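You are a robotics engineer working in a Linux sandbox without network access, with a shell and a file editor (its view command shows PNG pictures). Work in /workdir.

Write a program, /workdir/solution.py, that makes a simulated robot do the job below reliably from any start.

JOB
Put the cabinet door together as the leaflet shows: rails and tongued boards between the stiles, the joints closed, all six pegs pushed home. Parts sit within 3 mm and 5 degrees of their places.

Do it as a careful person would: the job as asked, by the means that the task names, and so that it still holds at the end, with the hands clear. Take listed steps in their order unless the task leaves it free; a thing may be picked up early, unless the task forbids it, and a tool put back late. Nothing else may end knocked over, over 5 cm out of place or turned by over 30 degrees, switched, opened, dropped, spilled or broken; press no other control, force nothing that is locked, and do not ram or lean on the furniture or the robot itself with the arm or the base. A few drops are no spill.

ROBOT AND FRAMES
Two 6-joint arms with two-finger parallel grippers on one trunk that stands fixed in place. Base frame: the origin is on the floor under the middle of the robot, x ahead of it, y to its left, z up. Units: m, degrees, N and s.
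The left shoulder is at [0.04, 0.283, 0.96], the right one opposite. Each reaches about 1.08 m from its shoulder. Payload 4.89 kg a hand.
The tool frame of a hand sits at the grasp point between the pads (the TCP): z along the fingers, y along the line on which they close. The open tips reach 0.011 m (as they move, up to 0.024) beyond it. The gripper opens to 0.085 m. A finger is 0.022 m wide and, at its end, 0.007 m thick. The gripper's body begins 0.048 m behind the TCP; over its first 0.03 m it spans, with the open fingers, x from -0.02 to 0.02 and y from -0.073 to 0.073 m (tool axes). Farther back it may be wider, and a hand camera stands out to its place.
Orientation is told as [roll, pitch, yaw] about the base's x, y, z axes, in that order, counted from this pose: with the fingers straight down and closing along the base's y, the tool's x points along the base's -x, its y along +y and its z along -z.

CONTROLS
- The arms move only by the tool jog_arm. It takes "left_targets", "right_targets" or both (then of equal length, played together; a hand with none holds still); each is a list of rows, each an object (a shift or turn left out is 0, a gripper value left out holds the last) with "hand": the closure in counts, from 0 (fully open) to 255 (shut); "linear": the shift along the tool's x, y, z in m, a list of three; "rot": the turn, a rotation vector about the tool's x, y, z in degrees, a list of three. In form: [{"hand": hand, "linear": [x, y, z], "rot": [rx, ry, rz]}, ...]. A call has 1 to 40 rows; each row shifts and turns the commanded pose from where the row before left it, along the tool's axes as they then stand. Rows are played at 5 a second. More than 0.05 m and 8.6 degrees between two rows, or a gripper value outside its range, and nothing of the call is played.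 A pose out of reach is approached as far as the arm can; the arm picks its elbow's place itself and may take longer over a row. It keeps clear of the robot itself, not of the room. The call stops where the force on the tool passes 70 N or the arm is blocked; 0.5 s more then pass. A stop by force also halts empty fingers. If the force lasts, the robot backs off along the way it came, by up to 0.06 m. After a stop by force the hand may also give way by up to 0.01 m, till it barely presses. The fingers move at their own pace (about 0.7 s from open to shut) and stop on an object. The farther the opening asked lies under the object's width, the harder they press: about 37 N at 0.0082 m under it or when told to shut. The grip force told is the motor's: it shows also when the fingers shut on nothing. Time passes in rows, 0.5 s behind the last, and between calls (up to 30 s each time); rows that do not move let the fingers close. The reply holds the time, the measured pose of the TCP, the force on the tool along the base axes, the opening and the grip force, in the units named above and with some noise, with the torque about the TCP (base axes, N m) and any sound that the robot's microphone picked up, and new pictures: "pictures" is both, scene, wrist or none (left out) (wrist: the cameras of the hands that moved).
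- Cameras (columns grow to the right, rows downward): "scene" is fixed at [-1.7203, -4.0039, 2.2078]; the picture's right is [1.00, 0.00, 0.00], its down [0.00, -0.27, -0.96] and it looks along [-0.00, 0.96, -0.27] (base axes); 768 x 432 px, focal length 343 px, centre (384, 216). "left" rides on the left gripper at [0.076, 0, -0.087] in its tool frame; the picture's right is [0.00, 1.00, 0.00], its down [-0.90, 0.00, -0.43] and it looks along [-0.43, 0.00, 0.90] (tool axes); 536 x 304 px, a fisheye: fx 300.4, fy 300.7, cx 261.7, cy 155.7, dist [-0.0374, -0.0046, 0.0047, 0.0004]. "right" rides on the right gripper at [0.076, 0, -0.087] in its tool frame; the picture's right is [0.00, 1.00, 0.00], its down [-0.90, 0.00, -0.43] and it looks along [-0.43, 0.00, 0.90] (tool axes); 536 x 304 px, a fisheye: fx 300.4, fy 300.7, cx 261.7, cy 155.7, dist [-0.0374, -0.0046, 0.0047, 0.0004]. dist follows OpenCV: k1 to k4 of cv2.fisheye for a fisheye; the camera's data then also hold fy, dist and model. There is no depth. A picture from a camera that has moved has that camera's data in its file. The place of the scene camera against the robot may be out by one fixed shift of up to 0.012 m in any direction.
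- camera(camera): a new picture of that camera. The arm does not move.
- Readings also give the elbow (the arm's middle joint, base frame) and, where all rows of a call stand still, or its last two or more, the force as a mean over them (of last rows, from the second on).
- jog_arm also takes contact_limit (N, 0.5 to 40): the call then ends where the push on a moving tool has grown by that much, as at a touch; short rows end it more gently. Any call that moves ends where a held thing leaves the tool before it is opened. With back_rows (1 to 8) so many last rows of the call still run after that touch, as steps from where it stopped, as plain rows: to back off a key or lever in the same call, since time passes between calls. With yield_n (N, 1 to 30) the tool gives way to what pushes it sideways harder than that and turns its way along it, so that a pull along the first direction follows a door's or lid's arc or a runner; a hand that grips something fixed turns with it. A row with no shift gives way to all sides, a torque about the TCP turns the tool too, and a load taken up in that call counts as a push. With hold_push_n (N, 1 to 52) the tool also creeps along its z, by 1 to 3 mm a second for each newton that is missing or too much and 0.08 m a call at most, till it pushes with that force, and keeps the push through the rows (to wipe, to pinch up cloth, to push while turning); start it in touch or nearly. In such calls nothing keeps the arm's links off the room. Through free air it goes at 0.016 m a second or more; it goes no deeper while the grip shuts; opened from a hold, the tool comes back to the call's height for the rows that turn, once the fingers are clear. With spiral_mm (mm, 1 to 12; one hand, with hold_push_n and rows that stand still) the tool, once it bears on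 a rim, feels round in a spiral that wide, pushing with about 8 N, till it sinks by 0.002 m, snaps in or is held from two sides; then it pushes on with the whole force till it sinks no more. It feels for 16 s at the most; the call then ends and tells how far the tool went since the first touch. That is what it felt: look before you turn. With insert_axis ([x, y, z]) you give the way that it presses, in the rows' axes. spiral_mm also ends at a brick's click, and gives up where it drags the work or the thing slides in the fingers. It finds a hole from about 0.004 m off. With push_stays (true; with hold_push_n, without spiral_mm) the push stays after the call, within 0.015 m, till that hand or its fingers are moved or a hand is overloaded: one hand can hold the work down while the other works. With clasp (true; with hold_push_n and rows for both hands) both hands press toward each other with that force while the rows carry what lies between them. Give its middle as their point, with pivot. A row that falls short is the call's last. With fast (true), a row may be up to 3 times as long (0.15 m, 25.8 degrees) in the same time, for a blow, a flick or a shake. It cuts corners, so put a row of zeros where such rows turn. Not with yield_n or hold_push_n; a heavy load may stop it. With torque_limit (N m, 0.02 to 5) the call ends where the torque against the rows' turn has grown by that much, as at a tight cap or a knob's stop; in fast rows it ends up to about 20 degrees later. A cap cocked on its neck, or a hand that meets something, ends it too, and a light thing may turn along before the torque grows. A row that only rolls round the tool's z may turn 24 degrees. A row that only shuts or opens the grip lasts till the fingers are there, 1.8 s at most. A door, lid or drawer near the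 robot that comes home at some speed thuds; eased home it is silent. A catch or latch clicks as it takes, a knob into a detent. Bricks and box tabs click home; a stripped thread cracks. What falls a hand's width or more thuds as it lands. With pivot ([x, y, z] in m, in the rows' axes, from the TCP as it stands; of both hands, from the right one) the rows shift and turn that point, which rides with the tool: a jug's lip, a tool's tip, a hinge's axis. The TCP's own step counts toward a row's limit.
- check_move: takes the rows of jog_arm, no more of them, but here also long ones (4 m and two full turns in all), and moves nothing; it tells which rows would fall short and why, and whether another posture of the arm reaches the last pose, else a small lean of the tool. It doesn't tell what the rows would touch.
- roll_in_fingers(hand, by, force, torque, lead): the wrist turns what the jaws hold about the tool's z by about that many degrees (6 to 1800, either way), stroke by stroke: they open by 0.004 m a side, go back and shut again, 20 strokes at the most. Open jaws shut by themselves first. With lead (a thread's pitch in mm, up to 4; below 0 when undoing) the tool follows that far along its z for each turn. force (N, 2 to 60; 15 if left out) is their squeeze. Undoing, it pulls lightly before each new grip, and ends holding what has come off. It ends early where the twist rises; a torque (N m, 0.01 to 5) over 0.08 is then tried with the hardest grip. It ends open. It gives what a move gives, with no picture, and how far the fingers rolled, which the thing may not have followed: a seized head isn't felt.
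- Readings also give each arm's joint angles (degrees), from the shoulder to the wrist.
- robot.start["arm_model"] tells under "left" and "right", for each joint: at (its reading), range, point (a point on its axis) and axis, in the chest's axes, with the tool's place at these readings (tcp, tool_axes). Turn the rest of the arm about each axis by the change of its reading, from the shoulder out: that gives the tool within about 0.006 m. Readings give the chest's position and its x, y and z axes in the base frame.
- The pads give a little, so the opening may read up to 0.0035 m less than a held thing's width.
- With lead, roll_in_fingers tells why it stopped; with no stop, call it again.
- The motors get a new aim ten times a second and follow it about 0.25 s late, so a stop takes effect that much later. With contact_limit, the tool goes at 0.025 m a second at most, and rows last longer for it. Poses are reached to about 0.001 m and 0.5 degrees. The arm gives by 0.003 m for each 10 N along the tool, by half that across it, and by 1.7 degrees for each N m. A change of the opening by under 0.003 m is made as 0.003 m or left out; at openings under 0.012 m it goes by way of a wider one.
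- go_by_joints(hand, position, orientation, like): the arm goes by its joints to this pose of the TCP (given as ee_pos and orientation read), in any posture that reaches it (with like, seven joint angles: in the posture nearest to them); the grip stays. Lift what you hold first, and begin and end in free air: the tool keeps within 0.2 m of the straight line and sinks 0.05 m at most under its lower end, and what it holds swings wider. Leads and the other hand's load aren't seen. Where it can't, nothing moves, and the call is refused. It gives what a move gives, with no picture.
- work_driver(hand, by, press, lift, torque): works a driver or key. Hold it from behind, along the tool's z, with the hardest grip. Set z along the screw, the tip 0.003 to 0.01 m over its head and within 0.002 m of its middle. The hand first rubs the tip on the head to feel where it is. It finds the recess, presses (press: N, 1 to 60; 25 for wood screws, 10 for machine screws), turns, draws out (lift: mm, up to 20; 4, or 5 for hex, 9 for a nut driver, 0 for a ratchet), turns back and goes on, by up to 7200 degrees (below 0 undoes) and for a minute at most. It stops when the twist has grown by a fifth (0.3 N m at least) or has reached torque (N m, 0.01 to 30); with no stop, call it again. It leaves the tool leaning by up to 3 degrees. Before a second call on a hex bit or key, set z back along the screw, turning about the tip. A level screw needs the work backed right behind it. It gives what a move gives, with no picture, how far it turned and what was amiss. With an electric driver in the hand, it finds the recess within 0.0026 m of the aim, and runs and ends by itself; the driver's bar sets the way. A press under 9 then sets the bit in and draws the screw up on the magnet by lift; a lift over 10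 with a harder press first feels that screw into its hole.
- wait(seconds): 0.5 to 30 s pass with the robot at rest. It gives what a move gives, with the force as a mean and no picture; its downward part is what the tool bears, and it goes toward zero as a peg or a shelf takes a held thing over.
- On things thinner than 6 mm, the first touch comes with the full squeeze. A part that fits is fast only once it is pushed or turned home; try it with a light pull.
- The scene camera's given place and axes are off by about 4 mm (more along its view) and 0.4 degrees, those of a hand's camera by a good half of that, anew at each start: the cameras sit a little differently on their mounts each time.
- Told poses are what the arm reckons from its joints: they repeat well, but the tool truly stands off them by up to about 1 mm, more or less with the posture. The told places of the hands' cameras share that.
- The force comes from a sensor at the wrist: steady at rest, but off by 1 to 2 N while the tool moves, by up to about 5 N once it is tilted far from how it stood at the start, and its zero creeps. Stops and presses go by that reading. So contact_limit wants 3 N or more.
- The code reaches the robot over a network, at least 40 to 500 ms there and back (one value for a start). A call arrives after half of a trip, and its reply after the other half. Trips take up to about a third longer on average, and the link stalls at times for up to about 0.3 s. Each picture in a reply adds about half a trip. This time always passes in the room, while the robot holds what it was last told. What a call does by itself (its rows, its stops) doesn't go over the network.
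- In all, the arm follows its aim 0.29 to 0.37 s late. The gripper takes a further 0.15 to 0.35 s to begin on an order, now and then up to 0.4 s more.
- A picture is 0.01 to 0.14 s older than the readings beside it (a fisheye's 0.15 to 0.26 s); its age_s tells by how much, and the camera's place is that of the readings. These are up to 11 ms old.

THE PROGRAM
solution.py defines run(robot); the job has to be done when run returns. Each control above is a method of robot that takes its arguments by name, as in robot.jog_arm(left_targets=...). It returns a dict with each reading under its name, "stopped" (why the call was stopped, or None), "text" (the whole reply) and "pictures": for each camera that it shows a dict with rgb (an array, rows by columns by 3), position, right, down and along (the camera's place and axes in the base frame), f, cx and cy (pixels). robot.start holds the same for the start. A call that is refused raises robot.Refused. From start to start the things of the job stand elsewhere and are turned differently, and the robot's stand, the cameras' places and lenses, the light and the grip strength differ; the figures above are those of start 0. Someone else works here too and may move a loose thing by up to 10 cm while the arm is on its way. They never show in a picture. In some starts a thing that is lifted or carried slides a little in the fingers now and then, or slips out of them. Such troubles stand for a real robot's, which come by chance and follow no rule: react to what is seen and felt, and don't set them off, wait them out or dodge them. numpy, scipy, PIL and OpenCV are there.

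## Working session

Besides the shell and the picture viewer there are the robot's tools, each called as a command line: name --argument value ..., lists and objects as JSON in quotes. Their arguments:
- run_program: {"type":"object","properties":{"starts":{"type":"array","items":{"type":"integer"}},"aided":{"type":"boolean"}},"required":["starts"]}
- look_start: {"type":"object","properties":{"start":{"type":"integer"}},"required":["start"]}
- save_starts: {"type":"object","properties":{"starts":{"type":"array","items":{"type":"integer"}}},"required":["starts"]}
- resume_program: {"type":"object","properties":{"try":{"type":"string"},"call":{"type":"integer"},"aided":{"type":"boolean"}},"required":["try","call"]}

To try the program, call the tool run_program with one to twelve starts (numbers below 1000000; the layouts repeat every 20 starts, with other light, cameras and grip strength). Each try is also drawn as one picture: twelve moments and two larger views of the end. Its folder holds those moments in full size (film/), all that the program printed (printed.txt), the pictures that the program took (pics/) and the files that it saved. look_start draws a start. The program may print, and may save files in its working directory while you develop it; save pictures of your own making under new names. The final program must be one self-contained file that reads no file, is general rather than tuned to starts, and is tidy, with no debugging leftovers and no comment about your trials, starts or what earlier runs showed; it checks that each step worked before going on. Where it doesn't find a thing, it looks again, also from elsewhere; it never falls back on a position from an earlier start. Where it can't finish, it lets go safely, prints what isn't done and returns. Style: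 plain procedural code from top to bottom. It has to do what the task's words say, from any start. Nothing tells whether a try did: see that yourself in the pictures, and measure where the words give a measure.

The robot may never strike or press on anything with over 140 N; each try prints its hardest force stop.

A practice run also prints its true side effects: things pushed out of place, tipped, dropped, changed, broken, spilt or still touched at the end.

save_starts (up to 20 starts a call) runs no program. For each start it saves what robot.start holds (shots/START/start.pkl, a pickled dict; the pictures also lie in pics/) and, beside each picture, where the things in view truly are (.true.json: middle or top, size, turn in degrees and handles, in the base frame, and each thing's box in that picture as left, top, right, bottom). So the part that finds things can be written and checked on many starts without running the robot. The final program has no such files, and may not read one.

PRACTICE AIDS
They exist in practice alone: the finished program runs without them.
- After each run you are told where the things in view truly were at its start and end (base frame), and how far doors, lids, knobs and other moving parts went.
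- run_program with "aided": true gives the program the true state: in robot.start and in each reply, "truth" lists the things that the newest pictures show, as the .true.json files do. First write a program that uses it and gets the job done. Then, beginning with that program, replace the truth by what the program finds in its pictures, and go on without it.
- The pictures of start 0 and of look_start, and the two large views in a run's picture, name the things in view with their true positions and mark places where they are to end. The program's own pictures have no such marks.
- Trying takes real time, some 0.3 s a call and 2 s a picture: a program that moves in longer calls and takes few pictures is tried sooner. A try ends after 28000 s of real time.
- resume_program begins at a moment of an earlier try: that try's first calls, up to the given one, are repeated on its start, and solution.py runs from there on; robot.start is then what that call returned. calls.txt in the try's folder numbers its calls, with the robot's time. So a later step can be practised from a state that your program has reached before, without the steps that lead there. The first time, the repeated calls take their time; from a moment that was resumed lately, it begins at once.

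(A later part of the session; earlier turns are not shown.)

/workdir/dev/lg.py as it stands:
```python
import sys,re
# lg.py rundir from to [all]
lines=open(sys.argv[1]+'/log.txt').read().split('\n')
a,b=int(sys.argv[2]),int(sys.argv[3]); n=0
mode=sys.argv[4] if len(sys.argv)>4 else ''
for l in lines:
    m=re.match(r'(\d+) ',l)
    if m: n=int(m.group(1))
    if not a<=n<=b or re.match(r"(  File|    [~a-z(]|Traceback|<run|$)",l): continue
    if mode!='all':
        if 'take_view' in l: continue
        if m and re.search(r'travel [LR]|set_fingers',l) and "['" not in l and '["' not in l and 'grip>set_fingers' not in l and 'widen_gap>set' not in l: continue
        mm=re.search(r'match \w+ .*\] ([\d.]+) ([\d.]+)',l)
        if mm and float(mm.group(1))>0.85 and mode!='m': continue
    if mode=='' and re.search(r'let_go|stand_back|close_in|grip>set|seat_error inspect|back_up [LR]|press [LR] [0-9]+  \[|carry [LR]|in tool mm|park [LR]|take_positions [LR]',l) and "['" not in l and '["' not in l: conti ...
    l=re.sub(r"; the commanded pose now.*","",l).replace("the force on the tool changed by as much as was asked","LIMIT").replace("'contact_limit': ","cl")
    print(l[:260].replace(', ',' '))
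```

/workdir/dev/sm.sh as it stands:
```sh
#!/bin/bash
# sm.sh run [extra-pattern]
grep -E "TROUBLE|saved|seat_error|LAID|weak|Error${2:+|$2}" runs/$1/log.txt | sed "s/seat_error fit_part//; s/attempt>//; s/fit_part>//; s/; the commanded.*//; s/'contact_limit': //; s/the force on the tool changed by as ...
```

run_program --starts '[100,102,103,104,105,106,107,108,109,110,111,118]'

```text
start 100: the program ran to its end; ended at 824 s after 375 calls; force stops 0; side effects: none; picture: runs/030_start100/film.png
truly, at the start (base frame, m): plain door stile middle [0.88, -0.103, 0.751], turned 120.0 degrees; knobbed door stile middle [0.683, -0.067, 0.764], turned -87.0 degrees; door rail middle [0.935, 0.172, 0.751], turned -89.0 degrees; door rail middle [0.847, 0.244, 0.751], turned -92.0 degrees; door rail middle [0.83, 0.314, 0.751], turned -92.0 degrees; tongued board middle [0.742, -0.325, 0.749], turned -89.0 degrees; tongued board middle [0.753, -0.444, 0.749], turned -91.0 degrees; tongued board middle [0.912, -0.329, 0.749], turned -94.0 degrees; tongued board middle [0.938, -0.42, 0.749], turned -88.0 degrees; door peg middle [0.671, 0.358, 0.768], turned -87.0 degrees; door peg middle [0.673, 0.32, 0.768], turned -87.0 degrees; door peg middle [0.674, 0.282, 0.768], turned -87.0 degrees; door peg middle [0.676, 0.244, 0.768], turned -87.0 degrees; door peg middle [0.678, 0.207, 0.768], turned -87.0 degrees; door peg middle [0.68, 0.169, 0.768], turned -87.0 degrees; peg block middle [0.675, 0.263, 0.75], turned -87.0 degrees
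truly, at the end (base frame, m): plain door stile middle [0.923, -0.291, 0.762], turned -109.0 degrees; knobbed door stile middle [0.8, -0.514, 0.764], turned -180.0 degrees; door rail middle [0.846, -0.265, 0.76], turned 71.0 degrees; door rail middle [0.798, -0.404, 0.769], turned 71.0 degrees; door rail middle [0.893, -0.125, 0.752], turned 71.0 degrees; tongued board middle [0.679, -0.368, 0.749], turned -88.0 degrees; tongued board middle [0.753, -0.443, 0.749], turned -90.0 degrees; tongued board middle [0.871, -0.179, 0.752], turned 81.0 degrees; tongued board middle [0.938, -0.42, 0.749], turned -88.0 degrees; door peg middle [0.671, 0.358, 0.768], turned -87.0 degrees; door peg middle [0.673, 0.32, 0.768], turned -87.0 degrees; door peg middle [0.674, 0.282, 0.768], turned -87.0 degrees; door peg middle [0.676, 0.244, 0.768], turned -87.0 degrees; door peg middle [0.678, 0.207, 0.768], turned -87.0 degrees; door peg middle [0.68, 0.169, 0.768], turned -87.0 degrees; peg block middle [0.675, 0.263, 0.75], turned -87.0 degrees
Stopped: a plain stile is not to be found. Not fitted: 4 x board, 1 x knobbed stile, 6 x peg
calls 375 real 811

start 102: the program ran to its end; ended at 785 s after 378 calls; force stops 0; side effects: none; picture: runs/030_start102/film.png
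truly, at the start (base frame, m): plain door stile middle [0.873, -0.094, 0.751], turned -108.0 degrees; knobbed door stile middle [0.704, -0.134, 0.764], turned -92.0 degrees; door rail middle [0.868, 0.127, 0.751], turned -91.0 degrees; door rail middle [0.944, 0.201, 0.751], turned -91.0 degrees; door rail middle [0.838, 0.318, 0.751], turned 55.0 degrees; tongued board middle [0.741, -0.358, 0.749], turned -91.0 degrees; tongued board middle [0.728, -0.44, 0.749], turned -101.0 degrees; tongued board middle [0.923, -0.324, 0.749], turned -93.0 degrees; tongued board middle [0.978, -0.467, 0.749], turned -126.0 degrees; door peg middle [0.691, 0.291, 0.768], turned -84.0 degrees; door peg middle [0.695, 0.254, 0.768], turned -84.0 degrees; door peg middle [0.699, 0.216, 0.768], turned -84.0 degrees; door peg middle [0.703, 0.178, 0.768], turned -84.0 degrees; door peg middle [0.707, 0.14, 0.768], turned -84.0 degrees; door peg middle [0.71, 0.102, 0.768], turned -84.0 degrees; peg block middle [0.701, 0.197, 0.75], turned -84.0 degrees
truly, at the end (base frame, m): plain door stile middle [0.975, -0.409, 0.751], turned 27.0 degrees; knobbed door stile middle [0.801, -0.071, 0.764], turned 180.0 degrees; door rail middle [1.142, -0.416, 0.751], turned -155.0 degrees; door rail middle [1.014, -0.482, 0.751], turned -152.0 degrees; door rail middle [0.881, -0.55, 0.751], turned 27.0 degrees; tongued board middle [0.992, -0.655, 0.749], turned -152.0 degrees; tongued board middle [0.728, -0.44, 0.749], turned -101.0 degrees; tongued board middle [0.851, 0.08, 0.749], turned 90.0 degrees; tongued board middle [0.851, 0.204, 0.749], turned 0.0 degrees; door peg middle [0.691, 0.291, 0.768], turned -84.0 degrees; door peg middle [0.695, 0.254, 0.768], turned -84.0 degrees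; door peg middle [0.699, 0.216, 0.768], turned -84.0 degrees; door peg middle [0.703, 0.178, 0.768], turned -84.0 degrees; door peg middle [0.707, 0.14, 0.768], turned -84.0 degrees; door peg middle [0.71, 0.102, 0.768], turned -84.0 degrees; peg block middle [0.701, 0.197, 0.75], turned -84.0 degrees
Stopped: there is no way for the left hand. Not fitted: 4 x board, 1 x knobbed stile, 6 x peg
calls 378 real 803

start 103: the program ran to its end; ended at 1597 s after 798 calls; force stops 1, the hardest at 142 N; side effects: none; picture: runs/030_start103/film.png
truly, at the start (base frame, m): plain door stile middle [0.884, -0.019, 0.751], turned 42.0 degrees; knobbed door stile middle [0.664, -0.067, 0.764], turned -87.0 degrees; door rail middle [0.863, 0.166, 0.751], turned -90.0 degrees; door rail middle [0.888, 0.244, 0.751], turned -83.0 degrees; door rail middle [0.876, 0.374, 0.751], turned -60.0 degrees; tongued board middle [0.749, -0.341, 0.749], turned -87.0 degrees; tongued board middle [0.762, -0.459, 0.749], turned -101.0 degrees; tongued board middle [0.911, -0.268, 0.749], turned -97.0 degrees; tongued board middle [0.964, -0.459, 0.749], turned -85.0 degrees; door peg middle [0.724, 0.354, 0.768], turned -105.0 degrees; door peg middle [0.714, 0.317, 0.768], turned -105.0 degrees; door peg middle [0.704, 0.28, 0.768], turned -105.0 degrees; door peg middle [0.695, 0.243, 0.768], turned -105.0 degrees; door peg middle [0.685, 0.207, 0.768], turned -105.0 degrees; door peg middle [0.676, 0.17, 0.768], turned -105.0 degrees; peg block middle [0.7, 0.262, 0.75], turned -105.0 degrees
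truly, at the end (base frame, m): plain door stile middle [0.664, -0.061, 0.751], turned 88.0 degrees; knobbed door stile middle [0.828, -0.065, 0.764], turned 88.0 degrees; door rail middle [0.75, 0.085, 0.751], turned -91.0 degrees; door rail middle [0.746, -0.063, 0.751], turned -91.0 degrees; door rail middle [0.742, -0.211, 0.751], turned -91.0 degrees; tongued board middle [0.744, -0.11, 0.749], turned -92.0 degrees; tongued board middle [0.748, 0.037, 0.749], turned -91.0 degrees; tongued board middle [0.743, -0.162, 0.749], turned 89.0 degrees; tongued board middle [0.747, -0.014, 0.749], turned -91.0 degrees; door peg middle [0.724, 0.355, 0.768], turned -105.0 degrees; door peg middle [0.715, 0.319, 0.768], turned -105.0 degrees; door peg middle [0.705, 0.282, 0.768], turned -105.0 degrees; door peg middle [0.695, 0.245, 0.768], turned -105.0 degrees; door peg middle [0.677, -0.069, 0.767], turned -141.0 degrees; door peg middle [0.674, 0.087, 0.761], turned -109.0 degrees; peg block middle [0.7, 0.264, 0.75], turned -105.0 degrees
Stopped: the peg is not home. Not fitted: 5 x peg
calls 798 real 1713

start 104: the program ran to its end; ended at 1141 s after 498 calls; force stops 0; side effects: none; picture: runs/030_start104/film.png
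truly, at the start (base frame, m): plain door stile middle [0.924, -0.115, 0.751], turned -128.0 degrees; knobbed door stile middle [0.727, -0.063, 0.764], turned -84.0 degrees; door rail middle [0.892, 0.138, 0.751], turned 118.0 degrees; door rail middle [0.913, 0.25, 0.751], turned -93.0 degrees; door rail middle [0.904, 0.354, 0.751], turned -74.0 degrees; tongued board middle [0.721, -0.343, 0.749], turned -88.0 degrees; tongued board middle [0.727, -0.421, 0.749], turned -82.0 degrees; tongued board middle [0.891, -0.311, 0.749], turned -91.0 degrees; tongued board middle [0.952, -0.431, 0.749], turned -100.0 degrees; door peg middle [0.683, 0.385, 0.768], turned -85.0 degrees; door peg middle [0.687, 0.347, 0.768], turned -85.0 degrees; door peg middle [0.69, 0.309, 0.768], turned -85.0 degrees; door peg middle [0.694, 0.271, 0.768], turned -85.0 degrees; door peg middle [0.697, 0.233, 0.768], turned -85.0 degrees; door peg middle [0.7, 0.196, 0.768], turned -85.0 degrees; peg block middle [0.692, 0.29, 0.75], turned -85.0 degrees
truly, at the end (base frame, m): plain door stile middle [0.658, -0.035, 0.751], turned 87.0 degrees; knobbed door stile middle [0.8, -0.514, 0.764], turned -180.0 degrees; door rail middle [0.747, 0.11, 0.751], turned 88.0 degrees; door rail middle [0.74, -0.04, 0.751], turned -93.0 degrees; door rail middle [0.733, -0.187, 0.751], turned -93.0 degrees; tongued board middle [0.737, -0.087, 0.749], turned -93.0 degrees; tongued board middle [0.744, 0.062, 0.749], turned -92.0 degrees; tongued board middle [0.735, -0.139, 0.749], turned -93.0 degrees; tongued board middle [0.885, 0.003, 0.749], turned -92.0 degrees; door peg middle [0.683, 0.385, 0.768], turned -85.0 degrees; door peg middle [0.687, 0.347, 0.768], turned -85.0 degrees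; door peg middle [0.69, 0.309, 0.768], turned -85.0 degrees; door peg middle [0.694, 0.271, 0.768], turned -85.0 degrees; door peg middle [0.697, 0.233, 0.768], turned -85.0 degrees; door peg middle [0.7, 0.196, 0.768], turned -85.0 degrees; peg block middle [0.692, 0.29, 0.75], turned -85.0 degrees
Stopped: the board is not where it was. Not fitted: 1 x board, 1 x knobbed stile, 6 x peg
calls 498 real 1117

start 105: the program ran to its end; ended at 1338 s after 619 calls; force stops 0; side effects: none; picture: runs/030_start105/film.png
truly, at the start (base frame, m): plain door stile middle [0.919, -0.062, 0.751], turned -94.0 degrees; knobbed door stile middle [0.782, -0.102, 0.764], turned 99.0 degrees; door rail middle [0.848, 0.163, 0.751], turned -94.0 degrees; door rail middle [0.829, 0.243, 0.751], turned -93.0 degrees; door rail middle [0.975, 0.38, 0.751], turned -83.0 degrees; tongued board middle [0.724, -0.332, 0.749], turned -81.0 degrees; tongued board middle [0.735, -0.457, 0.749], turned -77.0 degrees; tongued board middle [1.018, -0.308, 0.749], turned -107.0 degrees; tongued board middle [0.971, -0.446, 0.749], turned -91.0 degrees; door peg middle [0.666, 0.364, 0.768], turned -85.0 degrees; door peg middle [0.669, 0.326, 0.768], turned -85.0 degrees; door peg middle [0.673, 0.288, 0.768], turned -85.0 degrees; door peg middle [0.676, 0.251, 0.768], turned -85.0 degrees; door peg middle [0.68, 0.213, 0.768], turned -85.0 degrees; door peg middle [0.683, 0.175, 0.768], turned -85.0 degrees; peg block middle [0.674, 0.27, 0.75], turned -85.0 degrees
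truly, at the end (base frame, m): plain door stile middle [0.65, -0.062, 0.751], turned 90.0 degrees; knobbed door stile middle [0.814, -0.062, 0.764], turned 90.0 degrees; door rail middle [0.732, 0.086, 0.751], turned -90.0 degrees; door rail middle [0.732, -0.062, 0.751], turned -90.0 degrees; door rail middle [0.731, -0.21, 0.751], turned -90.0 degrees; tongued board middle [0.731, -0.161, 0.749], turned -90.0 degrees; tongued board middle [0.731, 0.038, 0.749], turned -90.0 degrees; tongued board middle [0.731, -0.11, 0.749], turned -90.0 degrees; tongued board middle [0.731, -0.014, 0.749], turned -90.0 degrees; door peg middle [0.807, -0.21, 0.761], turned -120.0 degrees; door peg middle [0.808, -0.062, 0.761], turned -109.0 degrees; door peg middle [0.655, -0.21, 0.761], turned -116.0 degrees; door peg middle [0.656, -0.062, 0.761], turned -104.0 degrees; door peg middle [0.656, 0.086, 0.761], turned -88.0 degrees; peg block middle [0.674, 0.27, 0.75], turned -85.0 degrees
The door is together, and all six pegs are home.
calls 619 real 1494

start 106: the program ran to its end; ended at 1238 s after 591 calls; force stops 0; side effects: none; picture: runs/030_start106/film.png
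truly, at the start (base frame, m): plain door stile middle [0.91, -0.038, 0.751], turned 116.0 degrees; knobbed door stile middle [0.678, -0.052, 0.764], turned -90.0 degrees; door rail middle [0.909, 0.182, 0.751], turned -87.0 degrees; door rail middle [0.899, 0.29, 0.751], turned -87.0 degrees; door rail middle [0.971, 0.416, 0.751], turned -56.0 degrees; tongued board middle [0.735, -0.28, 0.749], turned -82.0 degrees; tongued board middle [0.748, -0.397, 0.749], turned -63.0 degrees; tongued board middle [0.899, -0.27, 0.749], turned -75.0 degrees; tongued board middle [0.945, -0.395, 0.749], turned -86.0 degrees; door peg middle [0.666, 0.372, 0.768], turned -78.0 degrees; door peg middle [0.674, 0.335, 0.768], turned -78.0 degrees; door peg middle [0.681, 0.298, 0.768], turned -78.0 degrees; door peg middle [0.689, 0.261, 0.768], turned -78.0 degrees; door peg middle [0.697, 0.224, 0.768], turned -78.0 degrees; door peg middle [0.705, 0.186, 0.768], turned -78.0 degrees; peg block middle [0.685, 0.279, 0.75], turned -78.0 degrees
truly, at the end (base frame, m): plain door stile middle [0.654, -0.048, 0.751], turned 89.0 degrees; knobbed door stile middle [0.799, -0.5, 0.764], turned -180.0 degrees; door rail middle [0.74, 0.099, 0.751], turned -91.0 degrees; door rail middle [0.737, -0.049, 0.751], turned -91.0 degrees; door rail middle [0.733, -0.197, 0.751], turned -91.0 degrees; tongued board middle [0.735, -0.146, 0.749], turned -89.0 degrees; tongued board middle [0.738, 0.051, 0.749], turned -91.0 degrees; tongued board middle [0.88, -0.098, 0.749], turned -90.0 degrees; tongued board middle [0.737, -0.002, 0.749], turned -91.0 degrees; door peg middle [0.666, 0.372, 0.768], turned -78.0 degrees; door peg middle [0.674, 0.335, 0.768], turned -78.0 degrees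; door peg middle [0.681, 0.298, 0.768], turned -78.0 degrees; door peg middle [0.689, 0.261, 0.768], turned -78.0 degrees; door peg middle [0.697, 0.224, 0.768], turned -78.0 degrees; door peg middle [0.705, 0.186, 0.768], turned -78.0 degrees; peg block middle [0.685, 0.279, 0.75], turned -78.0 degrees
Stopped: something lies where the knobbed stile should go. Not fitted: 1 x knobbed stile, 6 x peg
calls 591 real 1189

start 107: the program ran to its end; ended at 978 s after 464 calls; force stops 0; side effects: none; picture: runs/030_start107/film.png
truly, at the start (base frame, m): plain door stile middle [0.893, -0.072, 0.751], turned -38.0 degrees; knobbed door stile middle [0.67, -0.103, 0.764], turned -93.0 degrees; door rail middle [0.955, 0.123, 0.751], turned -86.0 degrees; door rail middle [0.881, 0.211, 0.751], turned -91.0 degrees; door rail middle [0.895, 0.312, 0.751], turned -87.0 degrees; tongued board middle [0.707, -0.353, 0.749], turned -79.0 degrees; tongued board middle [0.738, -0.482, 0.749], turned -72.0 degrees; tongued board middle [1.011, -0.251, 0.749], turned -101.0 degrees; tongued board middle [0.948, -0.501, 0.749], turned -66.0 degrees; door peg middle [0.69, 0.301, 0.768], turned -86.0 degrees; door peg middle [0.692, 0.263, 0.768], turned -86.0 degrees; door peg middle [0.695, 0.225, 0.768], turned -86.0 degrees; door peg middle [0.697, 0.187, 0.768], turned -86.0 degrees; door peg middle [0.7, 0.149, 0.768], turned -86.0 degrees; door peg middle [0.702, 0.111, 0.768], turned -86.0 degrees; peg block middle [0.696, 0.206, 0.75], turned -86.0 degrees
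truly, at the end (base frame, m): plain door stile middle [0.981, -0.475, 0.77], turned -130.0 degrees; knobbed door stile middle [0.801, -0.588, 0.764], turned -180.0 degrees; door rail middle [0.918, -0.423, 0.763], turned 50.0 degrees; door rail middle [0.824, -0.536, 0.773], turned 50.0 degrees; door rail middle [1.013, -0.308, 0.756], turned 50.0 degrees; tongued board middle [0.705, -0.363, 0.749], turned -85.0 degrees; tongued board middle [0.738, -0.482, 0.749], turned -72.0 degrees; tongued board middle [0.969, -0.352, 0.756], turned -119.0 degrees; tongued board middle [0.948, -0.501, 0.749], turned -66.0 degrees; door peg middle [0.69, 0.301, 0.768], turned -86.0 degrees; door peg middle [0.692, 0.263, 0.768], turned -86.0 degrees; door peg middle [0.695, 0.225, 0.768], turned -86.0 degrees; door peg middle [0.697, 0.187, 0.768], turned -86.0 degrees; door peg middle [0.7, 0.149, 0.768], turned -86.0 degrees; door peg middle [0.702, 0.111, 0.768], turned -86.0 degrees; peg block middle [0.696, 0.206, 0.75], turned -86.0 degrees
Stopped: a plain stile is not to be found. Not fitted: 4 x board, 1 x knobbed stile, 6 x peg
calls 464 real 1019

start 108: the program ran to its end; ended at 589 s after 291 calls; force stops 0; side effects: none; picture: runs/030_start108/film.png
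truly, at the start (base frame, m): plain door stile middle [1.014, -0.024, 0.751], turned -78.0 degrees; knobbed door stile middle [0.811, -0.003, 0.764], turned -95.0 degrees; door rail middle [0.924, 0.215, 0.751], turned -91.0 degrees; door rail middle [0.916, 0.285, 0.751], turned -96.0 degrees; door rail middle [0.93, 0.391, 0.751], turned -72.0 degrees; tongued board middle [0.763, -0.246, 0.749], turned -92.0 degrees; tongued board middle [0.856, -0.441, 0.749], turned -96.0 degrees; tongued board middle [0.982, -0.273, 0.749], turned -80.0 degrees; tongued board middle [0.944, -0.356, 0.749], turned -87.0 degrees; door peg middle [0.73, 0.398, 0.768], turned -76.0 degrees; door peg middle [0.739, 0.361, 0.768], turned -76.0 degrees; door peg middle [0.748, 0.324, 0.768], turned -76.0 degrees; door peg middle [0.757, 0.287, 0.768], turned -76.0 degrees; door peg middle [0.767, 0.25, 0.768], turned -76.0 degrees; door peg middle [0.776, 0.213, 0.768], turned -76.0 degrees; peg block middle [0.753, 0.306, 0.75], turned -76.0 degrees
truly, at the end (base frame, m): plain door stile middle [0.705, -0.016, 0.751], turned 91.0 degrees; knobbed door stile middle [0.849, -0.524, 0.764], turned 0.0 degrees; door rail middle [0.784, 0.133, 0.751], turned -89.0 degrees; door rail middle [0.787, -0.015, 0.751], turned -89.0 degrees; door rail middle [0.83, -0.162, 0.751], turned -89.0 degrees; tongued board middle [0.763, -0.246, 0.749], turned -92.0 degrees; tongued board middle [0.856, -0.441, 0.749], turned -96.0 degrees; tongued board middle [0.982, -0.273, 0.749], turned -80.0 degrees; tongued board middle [0.944, -0.356, 0.749], turned -87.0 degrees; door peg middle [0.73, 0.398, 0.768], turned -76.0 degrees; door peg middle [0.739, 0.361, 0.768], turned -76.0 degrees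; door peg middle [0.748, 0.324, 0.768], turned -76.0 degrees; door peg middle [0.757, 0.287, 0.768], turned -76.0 degrees; door peg middle [0.767, 0.25, 0.768], turned -76.0 degrees; door peg middle [0.776, 0.213, 0.768], turned -76.0 degrees; peg block middle [0.753, 0.306, 0.75], turned -76.0 degrees
Stopped: the rail is not where it was. Not fitted: 1 x rail, 4 x board, 1 x knobbed stile, 6 x peg
calls 291 real 588

start 109: the program ran to its end; ended at 830 s after 400 calls; force stops 0; side effects: none; picture: runs/030_start109/film.png
truly, at the start (base frame, m): plain door stile middle [0.887, -0.049, 0.751], turned 122.0 degrees; knobbed door stile middle [0.701, -0.084, 0.764], turned -101.0 degrees; door rail middle [0.871, 0.171, 0.751], turned -89.0 degrees; door rail middle [0.842, 0.257, 0.751], turned -87.0 degrees; door rail middle [0.902, 0.337, 0.751], turned -84.0 degrees; tongued board middle [0.726, -0.314, 0.749], turned -84.0 degrees; tongued board middle [0.829, -0.491, 0.749], turned -89.0 degrees; tongued board middle [0.892, -0.312, 0.749], turned -111.0 degrees; tongued board middle [0.885, -0.413, 0.749], turned -94.0 degrees; door peg middle [0.678, 0.357, 0.768], turned -83.0 degrees; door peg middle [0.682, 0.319, 0.768], turned -83.0 degrees; door peg middle [0.686, 0.281, 0.768], turned -83.0 degrees; door peg middle [0.691, 0.243, 0.768], turned -83.0 degrees; door peg middle [0.695, 0.206, 0.768], turned -83.0 degrees; door peg middle [0.7, 0.168, 0.768], turned -83.0 degrees; peg block middle [0.689, 0.262, 0.75], turned -83.0 degrees
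truly, at the end (base frame, m): plain door stile middle [0.662, -0.058, 0.751], turned 84.0 degrees; knobbed door stile middle [0.813, -0.565, 0.764], turned -179.0 degrees; door rail middle [0.758, 0.081, 0.751], turned -96.0 degrees; door rail middle [0.744, -0.066, 0.751], turned -96.0 degrees; door rail middle [0.729, -0.213, 0.751], turned -96.0 degrees; tongued board middle [0.726, -0.314, 0.749], turned -84.0 degrees; tongued board middle [0.829, -0.491, 0.749], turned -89.0 degrees; tongued board middle [0.738, -0.155, 0.749], turned -86.0 degrees; tongued board middle [0.885, -0.413, 0.749], turned -94.0 degrees; door peg middle [0.678, 0.357, 0.768], turned -83.0 degrees; door peg middle [0.682, 0.319, 0.768], turned -83.0 degrees; door peg middle [0.686, 0.281, 0.768], turned -83.0 degrees; door peg middle [0.691, 0.243, 0.768], turned -83.0 degrees; door peg middle [0.695, 0.206, 0.768], turned -83.0 degrees; door peg middle [0.7, 0.168, 0.768], turned -83.0 degrees; peg block middle [0.689, 0.262, 0.75], turned -83.0 degrees
Stopped: the door is not where it was. Not fitted: 4 x board, 1 x knobbed stile, 6 x peg
calls 400 real 779

start 110: the program ran to its end; ended at 1336 s after 684 calls; force stops 1, the hardest at 70 N; side effects: none; picture: runs/030_start110/film.png
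truly, at the start (base frame, m): plain door stile middle [0.873, -0.038, 0.751], turned -122.0 degrees; knobbed door stile middle [0.668, -0.081, 0.764], turned -88.0 degrees; door rail middle [0.874, 0.161, 0.751], turned -90.0 degrees; door rail middle [0.925, 0.241, 0.751], turned -89.0 degrees; door rail middle [0.905, 0.345, 0.751], turned -102.0 degrees; tongued board middle [0.752, -0.317, 0.749], turned -97.0 degrees; tongued board middle [0.756, -0.443, 0.749], turned -91.0 degrees; tongued board middle [0.977, -0.295, 0.749], turned -57.0 degrees; tongued board middle [0.921, -0.45, 0.749], turned -95.0 degrees; door peg middle [0.722, 0.369, 0.768], turned -97.0 degrees; door peg middle [0.717, 0.331, 0.768], turned -97.0 degrees; door peg middle [0.712, 0.293, 0.768], turned -97.0 degrees; door peg middle [0.708, 0.256, 0.768], turned -97.0 degrees; door peg middle [0.703, 0.218, 0.768], turned -97.0 degrees; door peg middle [0.698, 0.18, 0.768], turned -97.0 degrees; peg block middle [0.71, 0.275, 0.75], turned -97.0 degrees
truly, at the end (base frame, m): plain door stile middle [0.658, -0.051, 0.751], turned 85.0 degrees; knobbed door stile middle [0.822, -0.064, 0.764], turned 85.0 degrees; door rail middle [0.752, 0.09, 0.751], turned -95.0 degrees; door rail middle [0.74, -0.057, 0.751], turned -95.0 degrees; door rail middle [0.728, -0.205, 0.751], turned -95.0 degrees; tongued board middle [0.732, -0.156, 0.749], turned -95.0 degrees; tongued board middle [0.748, 0.043, 0.749], turned -95.0 degrees; tongued board middle [0.736, -0.105, 0.749], turned -95.0 degrees; tongued board middle [0.744, -0.009, 0.749], turned -95.0 degrees; door peg middle [0.804, -0.211, 0.761], turned -134.0 degrees; door peg middle [0.816, -0.064, 0.761], turned -122.0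 degrees; door peg middle [0.652, -0.199, 0.761], turned -129.0 degrees; door peg middle [0.664, -0.051, 0.761], turned -118.0 degrees; door peg middle [0.677, 0.096, 0.761], turned -105.0 degrees; peg block middle [0.71, 0.275, 0.75], turned -97.0 degrees
The door is together, and all six pegs are home.
calls 684 real 1443

start 111: the program ran to its end; ended at 1338 s after 596 calls; force stops 1, the hardest at 70 N; side effects: none; picture: runs/030_start111/film.png
truly, at the start (base frame, m): plain door stile middle [0.89, -0.036, 0.751], turned -52.0 degrees; knobbed door stile middle [0.668, -0.093, 0.764], turned -93.0 degrees; door rail middle [0.877, 0.167, 0.751], turned -90.0 degrees; door rail middle [0.877, 0.236, 0.751], turned -93.0 degrees; door rail middle [0.927, 0.359, 0.751], turned -76.0 degrees; tongued board middle [0.728, -0.329, 0.749], turned -99.0 degrees; tongued board middle [0.757, -0.448, 0.749], turned -94.0 degrees; tongued board middle [0.902, -0.261, 0.749], turned -89.0 degrees; tongued board middle [0.981, -0.428, 0.749], turned -80.0 degrees; door peg middle [0.728, 0.41, 0.768], turned -92.0 degrees; door peg middle [0.727, 0.372, 0.768], turned -92.0 degrees; door peg middle [0.726, 0.334, 0.768], turned -92.0 degrees; door peg middle [0.725, 0.296, 0.768], turned -92.0 degrees; door peg middle [0.724, 0.258, 0.768], turned -92.0 degrees; door peg middle [0.723, 0.22, 0.768], turned -92.0 degrees; peg block middle [0.725, 0.315, 0.75], turned -92.0 degrees
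truly, at the end (base frame, m): plain door stile middle [0.662, -0.02, 0.751], turned 90.0 degrees; knobbed door stile middle [0.826, -0.018, 0.764], turned 90.0 degrees; door rail middle [0.742, 0.129, 0.751], turned -89.0 degrees; door rail middle [0.744, -0.019, 0.751], turned -89.0 degrees; door rail middle [0.745, -0.167, 0.751], turned -89.0 degrees; tongued board middle [0.744, -0.119, 0.749], turned -89.0 degrees; tongued board middle [0.743, 0.081, 0.749], turned -90.0 degrees; tongued board middle [0.744, -0.068, 0.749], turned -89.0 degrees; tongued board middle [0.743, 0.029, 0.749], turned -89.0 degrees; door peg middle [0.728, 0.41, 0.768], turned -92.0 degrees; door peg middle [0.727, 0.372, 0.768], turned -92.0 degrees; door peg middle [0.726, 0.334, 0.768], turned -92.0 degrees; door peg middle [0.669, -0.179, 0.771], turned -156.0 degrees; door peg middle [0.667, -0.02, 0.761], turned -111.0 degrees; door peg middle [0.667, 0.128, 0.761], turned -99.0 degrees; peg block middle [0.725, 0.315, 0.75], turned -92.0 degrees
Stopped: the peg is not home. Not fitted: 4 x peg
calls 596 real 1494

start 118: the program ran to its end; ended at 768 s after 386 calls; force stops 0; side effects: none; picture: runs/030_start118/film.png
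truly, at the start (base frame, m): plain door stile middle [0.729, 0.521, 0.751], turned -32.0 degrees; knobbed door stile middle [0.648, 0.359, 0.764], turned 114.0 degrees; door rail middle [0.559, 0.658, 0.751], turned -44.0 degrees; door rail middle [0.501, 0.711, 0.751], turned -52.0 degrees; door rail middle [0.478, 0.829, 0.751], turned -47.0 degrees; tongued board middle [0.839, 0.215, 0.749], turned -43.0 degrees; tongued board middle [0.884, 0.142, 0.749], turned -34.0 degrees; tongued board middle [0.98, 0.387, 0.749], turned -39.0 degrees; tongued board middle [1.086, 0.35, 0.749], turned -23.0 degrees; door peg middle [0.337, 0.675, 0.768], turned -60.0 degrees; door peg middle [0.356, 0.642, 0.768], turned -60.0 degrees; door peg middle [0.375, 0.609, 0.768], turned -60.0 degrees; door peg middle [0.394, 0.576, 0.768], turned -60.0 degrees; door peg middle [0.414, 0.543, 0.768], turned -60.0 degrees; door peg middle [0.433, 0.511, 0.768], turned -60.0 degrees; peg block middle [0.385, 0.593, 0.75], turned -60.0 degrees
truly, at the end (base frame, m): plain door stile middle [0.615, 0.314, 0.751], turned 136.0 degrees; knobbed door stile middle [0.581, 0.72, 0.764], turned 75.0 degrees; door rail middle [0.566, 0.475, 0.751], turned -44.0 degrees; door rail middle [0.672, 0.373, 0.751], turned -44.0 degrees; door rail middle [0.778, 0.27, 0.751], turned -44.0 degrees; tongued board middle [0.844, 0.405, 0.749], turned -46.0 degrees; tongued board middle [0.884, 0.142, 0.749], turned -34.0 degrees; tongued board middle [0.98, 0.387, 0.749], turned -39.0 degrees; tongued board middle [1.086, 0.35, 0.749], turned -23.0 degrees; peg block middle [0.385, 0.593, 0.75], turned -60.0 degrees
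Stopped: the board is not in the fingers as it should be. Not fitted: 4 x board, 1 x knobbed stile, 6 x peg
calls 386 real 755
```

```bash
cd /workdir; for s in 100 102 107; do echo == $s; W=170 dev/sm.sh 030_start$s "     grip" | sed 's/in tool mm.*//; s/assemble>//' | uniq -c | tail -22; done
```

```text
== 100
      1   !! TROUBLE carry>grip>grip>close_in the fingers landed on something
      1       board 0.1 side 177.7 out 177.0 turn -4.42
      1      grip board right 
      1      relocate weak board 0.72 
      1       board 0.1 side -3.0 out 145.6 turn 0.42
      1   !! TROUBLE feed>take_for_sliding>grip>grip the board is not in the fingers as it should be
      1       board 0.1 side -3.1 out 145.2 turn 0.40
      1   !! TROUBLE feed>take_for_sliding>grip>grip the board is not in the fingers as it should be
      1       board 0.1 side -2.6 out 145.1 turn 0.17
      1   !! TROUBLE feed>take_for_sliding>grip>grip the board is not in the fingers as it should be
      1       board 0.1 side -2.9 out 145.1 turn 0.25
      1   !! TROUBLE feed>take_for_sliding>grip>grip the board is not in the fingers as it should be
      1       board 0.1 side -3.3 out 144.8 turn 0.55
      1      grip board right 
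      1      relocate weak plain stile 0.01 
      1   !! TROUBLE inspect>relocate_door the door is not where it was
      1       board 0.1 side -12.5 out 3.3 turn 10.77
      1      grip board right 
      1      LAID OFF board [ 1.4 -5.7 -1.2]
      1       board 0.1 side -8.7 out 142.2 turn -1.18
      1   !! TROUBLE carry>grip>grip>close_in the fingers landed on something
      1   !! TROUBLE attempt>find_lost a plain stile is not to be found
== 102
      2      grip board right 
      1      LAID OFF board [-2.7 -3.7  0.9]
      1      relocate weak plain stile 0.02 
      1   !! TROUBLE inspect>relocate_door the door is not where it was
      1       board 0.1 side -27.3 out 20.2 turn 19.35
      1      grip knobbed stile right 
      1      grip board right 
      1      relocate weak plain stile 0.01 
      1   !! TROUBLE inspect>relocate_door the door is not where it was
      1       board 0.1 side -23.4 out 27.0 turn 0.43
      1   !! TROUBLE grip>grip>hover_over>look_here the board is not where it was
      1       board 0.1 side -23.3 out 12.0 turn 0.55
      1      grip board right 
      1      relocate weak plain stile 0.69 
      1       board 0.1 side -1.5 out 144.7 turn 0.10
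      1   !! TROUBLE take_for_sliding>take_positions>travel>way_to there is no way for the left hand
      1      relocate weak plain stile 0.65 
      1       board 0.1 side -1.6 out 144.6 turn 0.20
      1   !! TROUBLE take_for_sliding>take_positions>travel>way_to there is no way for the left hand
      1      relocate weak plain stile 0.61 
      1       board 0.1 side -1.7 out 144.6 turn 0.20
      1   !! TROUBLE take_for_sliding>take_positions>travel>way_to there is no way for the left hand
== 107
      1 == saved fit_part_board 239
      1       board 0.1 side 136.2 out -30.3 turn 9.75
      2      grip board right 
      1   !! TROUBLE carry>lay_down>travel>follow the board slipped out of the fingers
      1       board 0.1 side 125.5 out 154.1 turn 28.86
      1      grip board right 
      1       board 0.1 side -1.7 out 144.2 turn 0.02
      1      grip board right 
      1      relocate weak plain stile 0.03 
      1   !! TROUBLE inspect>relocate_door the door is not where it was
      1       board 0.1 side -18.7 out 4.3 turn 16.10
      1      grip board right 
      1   !! TROUBLE bring>carry>carry something lies where the board should go
      1       board 0.1 side -15.3 out 6.0 turn 13.00
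      1      grip board right 
      1      relocate weak plain stile 0.02 
      1   !! TROUBLE inspect>relocate_door the door is not where it was
      1       board 0.1 side -14.2 out 5.7 turn 12.09
      1      grip board right 
      1      relocate weak plain stile 0.03 
      1   !! TROUBLE inspect>relocate_door the door is not where it was
      3   !! TROUBLE attempt>find_lost a plain stile is not to be found
```

```bash
cd /workdir && n=$(grep -B400 "relocate weak plain stile 0.01" runs/030_start100/log.txt | grep -E "^[0-9]+ " | tail -1 | cut -d' ' -f1); echo $n; python3 dev/lg.py runs/030_start100 $((n-28)) $n m | sed 's/assemble>attempt>//; s/attempt>//; s/fit_part>//' | cut -c1-220
```

```text
325
     match relocate plain stile [0.6502 -0.0522 -89.6924] 0.99 0.63 
     tenons 0.3/-0.0 0.3/0.1 -0.5/-0.1 door [-1.5  2.2  0.2]
     match relocate board [0.8775 -0.1477 0.8604] 1.00 1.00 
     match update board [0.6795 -0.3652 1.3254] 1.00 0.52 
     match update board [0.7531 -0.4396 -0.1574] 1.00 0.38 
     match update board [0.9377 -0.4176 3.4195] 1.00 0.49 
     seat_error fit_part board 0.1 side -3.3 out 144.8 turn 0.55
298 t=639 take_for_sliding>take_positions>travel>follow R 7  [0.9171 -0.147 0.8405] [0.0 0.1 1.1] F [-0.2 -0.6 1.0] w 0.0853   
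299 t=644 take_for_sliding>take_positions>travel>follow L 16  [0.6047 -0.0927 0.8371] [0.1 -12.2 0.3] F [-0.3 0.5 -0.3] w 0.0705   
301 t=648 feed>take_for_sliding>take_positions>close_in L 15 {cl7} [0.6054 -0.0926 0.7624] [0.1 -12.2 0.3] F [0.0 1.0 0.4] w 0.0705   
302 t=650 feed>take_for_sliding>take_positions L 2  [0.6138 -0.0924 0.7622] [0.1 -12.2 0.3] F [-0.6 0.6 0.5] w 0.0705   
303 t=652 grip>hover_over>travel>follow R 4  [0.917 -0.1468 0.8406] [0.0 0.1 1.1] F [-0.6 0.4 0.4] w 0.0853   
     match update board [0.8781 -0.148 0.6933] 1.00 0.74 
306 t=658 take_for_sliding>grip>grip>close_in R 15 {cl7} [0.9171 -0.1469 0.7655] [0.0 0.1 0.6] F [-0.2 -0.3 0.2] w 0.0659   
307 t=660 take_for_sliding>grip>grip>set_fingers R 1  [0.9171 -0.1468 0.7657] [0.1 0.1 0.6] F [-0.6 -0.5 0.5] w 0.0513 g43  
     match grip board [0.8795 -0.1474 1.0352] 0.25 0.51 
     grip board right in tool mm [ 2.4 -0.1  0. ] deg [-0.1   0.1   0.44]
309 t=666 feed>thread_board>slide R 25 {cl15} [0.84 -0.1519 0.7655] [0.1 0.0 0.1] F [-1.5 -0.9 -0.1] w 0.0513 g42  
311 t=669 feed>let_go R 4  [0.84 -0.1518 0.8404] [0.1 0.0 0.1] F [-0.8 0.7 -0.4] w 0.0581   
312 t=671 press>take_positions>travel>follow R 5  [0.8914 -0.1507 0.8439] [0.1 0.0 0.1] F [-0.5 -0.5 0.2] w 0.02   
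313 t=672 press>take_positions L 1  [0.6143 -0.0927 0.7622] [0.0 -12.2 0.2] F [-2.1 0.3 0.8] w 0.0705   
315 t=678 press>close_in R 16 {cl7} [0.8917 -0.1507 0.769] [0.1 0.0 0.1] F [-1.3 0.2 0.8] w 0.02   
316 t=679 attempt>press R 5  [0.8692 -0.151 0.7672] [0.1 0.0 0.1] F [0.1 -0.2 0.0] w 0.02   
317 t=681 attempt>press R 5  [0.8479 -0.1502 0.767] [0.1 0.0 0.1] F [-0.2 0.0 0.3] w 0.02   
318 t=683 attempt>press R 5  [0.8256 -0.1508 0.7678] [0.1 0.0 0.1] F [0.5 -0.5 0.2] w 0.02   
319 t=685 attempt>press R 5  [0.8087 -0.1523 0.7688] [0.1 -0.9 0.2] F [14.7 -1.1 -0.1] w 0.0205  ('oF' [-16.0 2.8 0.0] 0.7606) 
320 t=687 attempt>press R 4  [0.7992 -0.1546 0.7704] [-0.2 -1.8 0.2] F [33.2 -5.6 1.8] w 0.0208 g2 ('oF' [-30.9 5.7 0.7] 0.7598) 
321 t=690 attempt>press R 10  [0.8188 -0.151 0.8429] [0.0 0.0 0.4] F [-1.0 -0.3 0.0] w 0.02   
322 t=692 travel>park>way_to>stand_back L 8  [0.6053 -0.0925 0.838] [0.0 -12.2 0.3] F [0.0 1.5 0.0] w 0.0705   
323 t=696 views_of>travel>park>follow L 15  [0.4803 0.3709 1.0012] [0.2 -0.2 -0.1] F [-0.3 0.7 0.2] w 0.0853   
324 t=698 inspect>views_of>travel>follow R 6  [0.7324 -0.1515 0.8942] [0.2 0.1 -0.1] F [-0.5 -0.8 0.5] w 0.0853   
     relocate weak plain stile 0.01 
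  !! TROUBLE inspect>relocate_door the door is not where it was
```

View /workdir/runs/030_start100/film.png

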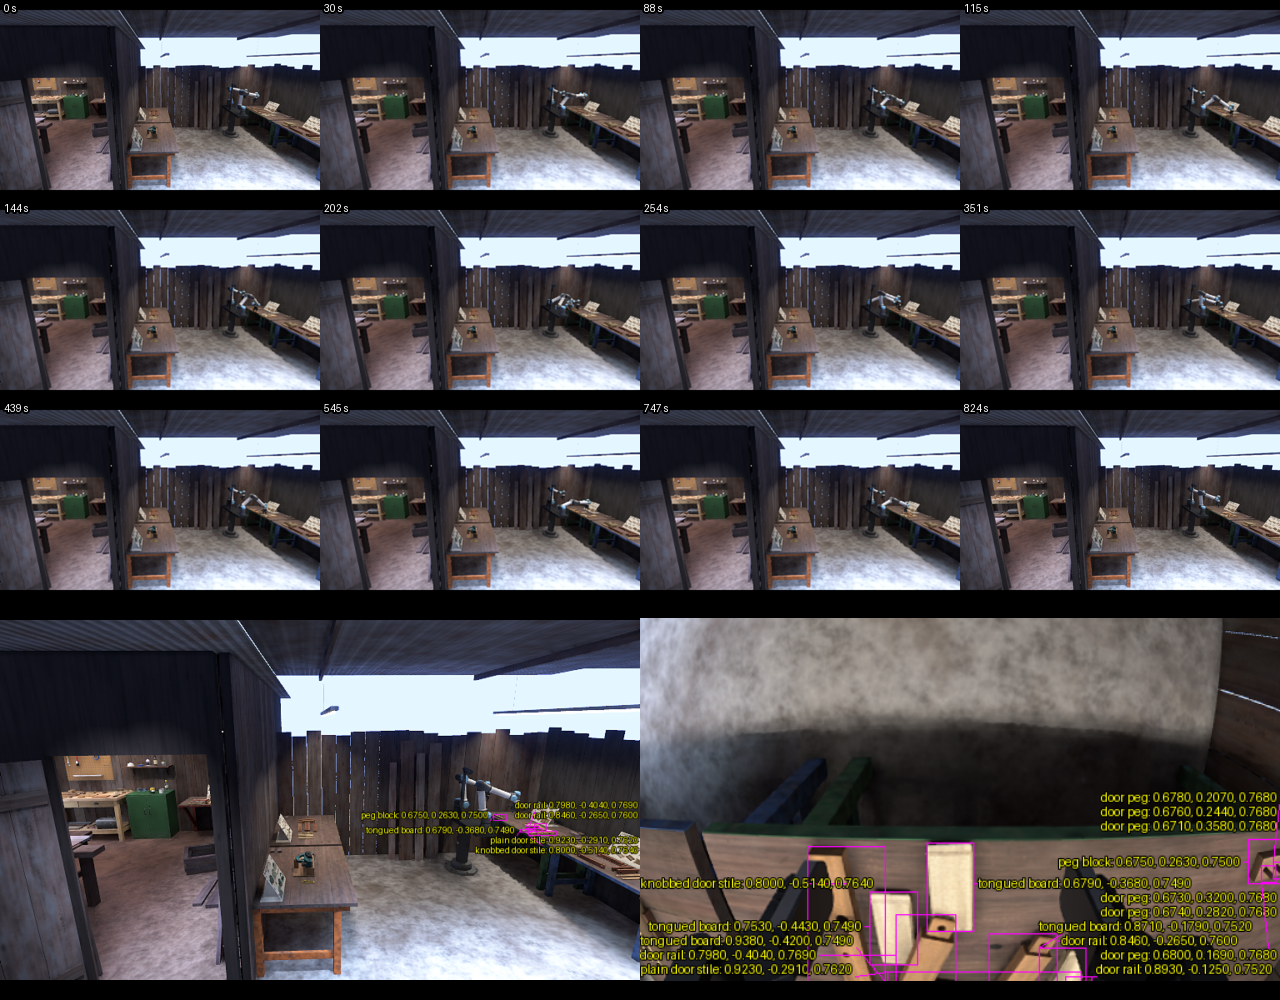

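```bash
cd /workdir && for s in 103 104 106 108 109 111 118 105 110; do echo == $s; W=150 dev/sm.sh 030_start$s "peg depth" | grep -v saved | sed 's/in tool mm.*//; s/assemble>//; s/TROUBLE [a-z_>]*>\([a-z_]*>[a-z_]*\) /\1 /' | awk '/side/{ if ($0 ~ /out -?0\.[0-7] /) next; if ($0 ~ /out [0-9][0-9][0-9]/ || $0 ~ /out -[0-9][0-9]/) next} {print}' | uniq -c | tail -14; done
```

```text
== 103
      1      peg depth 25.7 -> 27.1
      1   !! TROUBLE attempt>set_peg the peg is not home
      1      peg depth 27.1 -> 27.0
      1   !! TROUBLE attempt>set_peg the peg is not home
      1      peg depth 27.0 -> 27.1
      1   !! TROUBLE attempt>set_peg the peg is not home
      1      peg depth 27.1 -> 27.2
      1   !! TROUBLE attempt>set_peg the peg is not home
      1      peg depth 27.2 -> 27.4
      1   !! TROUBLE attempt>set_peg the peg is not home
      1      peg depth 27.4 -> 27.1
      1   !! TROUBLE attempt>set_peg the peg is not home
      1      peg depth 27.1 -> 27.4
      1   !! TROUBLE attempt>set_peg the peg is not home
== 104
      1       rail -0.148 side -0.4 out 41.2 turn 0.06
      1       rail 0.0 side 0.6 out 39.7 turn 0.37
      1       rail 0.148 side 0.7 out 40.0 turn 0.26
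      1       board 0.048 side 258.1 out -4.1 turn 4.64
      1       board -0.1 side 484.0 out 5.3 turn 10.74
      2   !! hover_over>look_here the board is not where it was
      1      relocate weak plain stile 0.65 
      2   !! hover_over>look_here the board is not where it was
      1      relocate weak plain stile 0.74 
      1   !! hover_over>look_here the board is not where it was
      1      relocate weak plain stile 0.74 
      1   !! hover_over>look_here the board is not where it was
      1      relocate weak plain stile 0.73 
      2   !! hover_over>look_here the board is not where it was
== 106
      1       knobbed stile 0 side 446.0 out -9.9 turn 91.09
      1   !! carry>carry something lies where the knobbed stile should go
      1       knobbed stile 0 side 446.0 out -9.5 turn 91.35
      1   !! carry>carry something lies where the knobbed stile should go
      1       knobbed stile 0 side 446.4 out -9.7 turn 91.46
      1   !! carry>carry something lies where the knobbed stile should go
      1       knobbed stile 0 side 446.5 out -9.0 turn 91.49
      1   !! carry>carry something lies where the knobbed stile should go
      1       knobbed stile 0 side 447.7 out -8.9 turn 91.42
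      1   !! carry>carry something lies where the knobbed stile should go
      1       knobbed stile 0 side 448.3 out -9.9 turn 91.09
      1   !! carry>carry something lies where the knobbed stile should go
      1       knobbed stile 0 side 448.3 out -9.6 turn 90.98
      1   !! carry>carry something lies where the knobbed stile should go
== 108
      1       rail 0.148 side -0.4 out 40.9 turn 0.09
      1   !! hover_over>look_here the rail is not where it was
      1       rail 0.148 side -0.0 out 40.5 turn 0.01
      1   !! hover_over>look_here the rail is not where it was
      1       rail 0.148 side -0.2 out 40.5 turn 0.02
      1   !! hover_over>look_here the rail is not where it was
      1       rail 0.148 side -0.4 out 40.4 turn -0.02
      1   !! hover_over>look_here the rail is not where it was
      1       rail 0.148 side -0.1 out 40.5 turn 0.02
      1   !! hover_over>look_here the rail is not where it was
      1       rail 0.148 side -0.0 out 40.5 turn 0.01
      1   !! hover_over>look_here the rail is not where it was
      1       rail 0.148 side -0.1 out 40.5 turn 0.04
      1   !! hover_over>look_here the rail is not where it was
== 109
      1       rail -0.148 side 1.2 out 40.0 turn -0.13
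      1       rail 0.0 side -0.2 out 39.2 turn 0.13
      1      relocate weak rail 0.74 
      1       rail 0.148 side 0.4 out 39.7 turn 0.22
      7   !! grip>grip the board is not in the fingers as it should be
      1      relocate weak plain stile 0.02 
      1   !! TROUBLE inspect>relocate_door the door is not where it was
== 111
      1      peg depth 32.8 -> 28.7
      1   !! TROUBLE attempt>set_peg the peg is not home
      1      peg depth 28.7 -> 30.4
      1   !! TROUBLE attempt>set_peg the peg is not home
      1      peg depth 30.4 -> 29.7
      1   !! TROUBLE attempt>set_peg the peg is not home
      1      peg depth 29.7 -> 29.6
      1   !! TROUBLE attempt>set_peg the peg is not home
      1      peg depth 29.6 -> 29.5
      1   !! TROUBLE attempt>set_peg the peg is not home
      1      peg depth 29.5 -> 29.5
      1   !! TROUBLE attempt>set_peg the peg is not home
      1      peg depth 29.5 -> 29.4
      1   !! TROUBLE attempt>set_peg the peg is not home
== 118
      1       rail -0.148 side 0.8 out 39.4 turn -0.35
      1       rail 0.0 side -0.2 out 39.8 turn -0.01
      1       rail 0.148 side 1.0 out 40.5 turn -0.05
      1       board 0.1 side 129.4 out 3.5 turn 1.05
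      1      relocate weak board 0.75 
      8   !! grip>grip the board is not in the fingers as it should be
== 105
      1      relocate weak rail 0.73 
      1       rail 0.148 side 1.8 out 40.0 turn 0.00
      1       board 0.1 side -4.2 out 1.7 turn 3.27
      1      relocate weak plain stile 0.69 
      1       board -0.1 side 496.1 out 3.0 turn 12.81
      1       knobbed stile 0 side 469.2 out 80.6 turn -89.49
      1       knobbed stile 0 side 0.6 out 41.0 turn -0.26
      1      peg depth 12.0 -> 19.8
      1      peg depth 13.5 -> 19.9
      1   !! travel>follow the left hand did not get through
      1      peg depth 11.5 -> 19.4
      1      peg depth 14.7 -> 20.2
      1      peg depth 12.5 -> 20.0
      1      peg depth 14.4 -> 19.6
== 110
      3   !! grip>grip the board is not in the fingers as it should be
      1      relocate weak plain stile 0.67 
      1      relocate weak plain stile 0.69 
      1      relocate weak plain stile 0.65 
      1       board -0.1 side 485.1 out 40.1 turn 2.59
      1       knobbed stile 0 side 471.3 out 14.7 turn 94.66
      1       knobbed stile 0 side 0.4 out 39.0 turn -0.18
      1      peg depth 13.4 -> 19.5
      1      peg depth 14.8 -> 19.8
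      1      peg depth 13.4 -> 19.5
      1      peg depth 12.6 -> 18.9
      1      peg depth 18.9 -> 19.6
      1      peg depth 12.2 -> 19.6
      1      peg depth 8.3 -> 19.7
```

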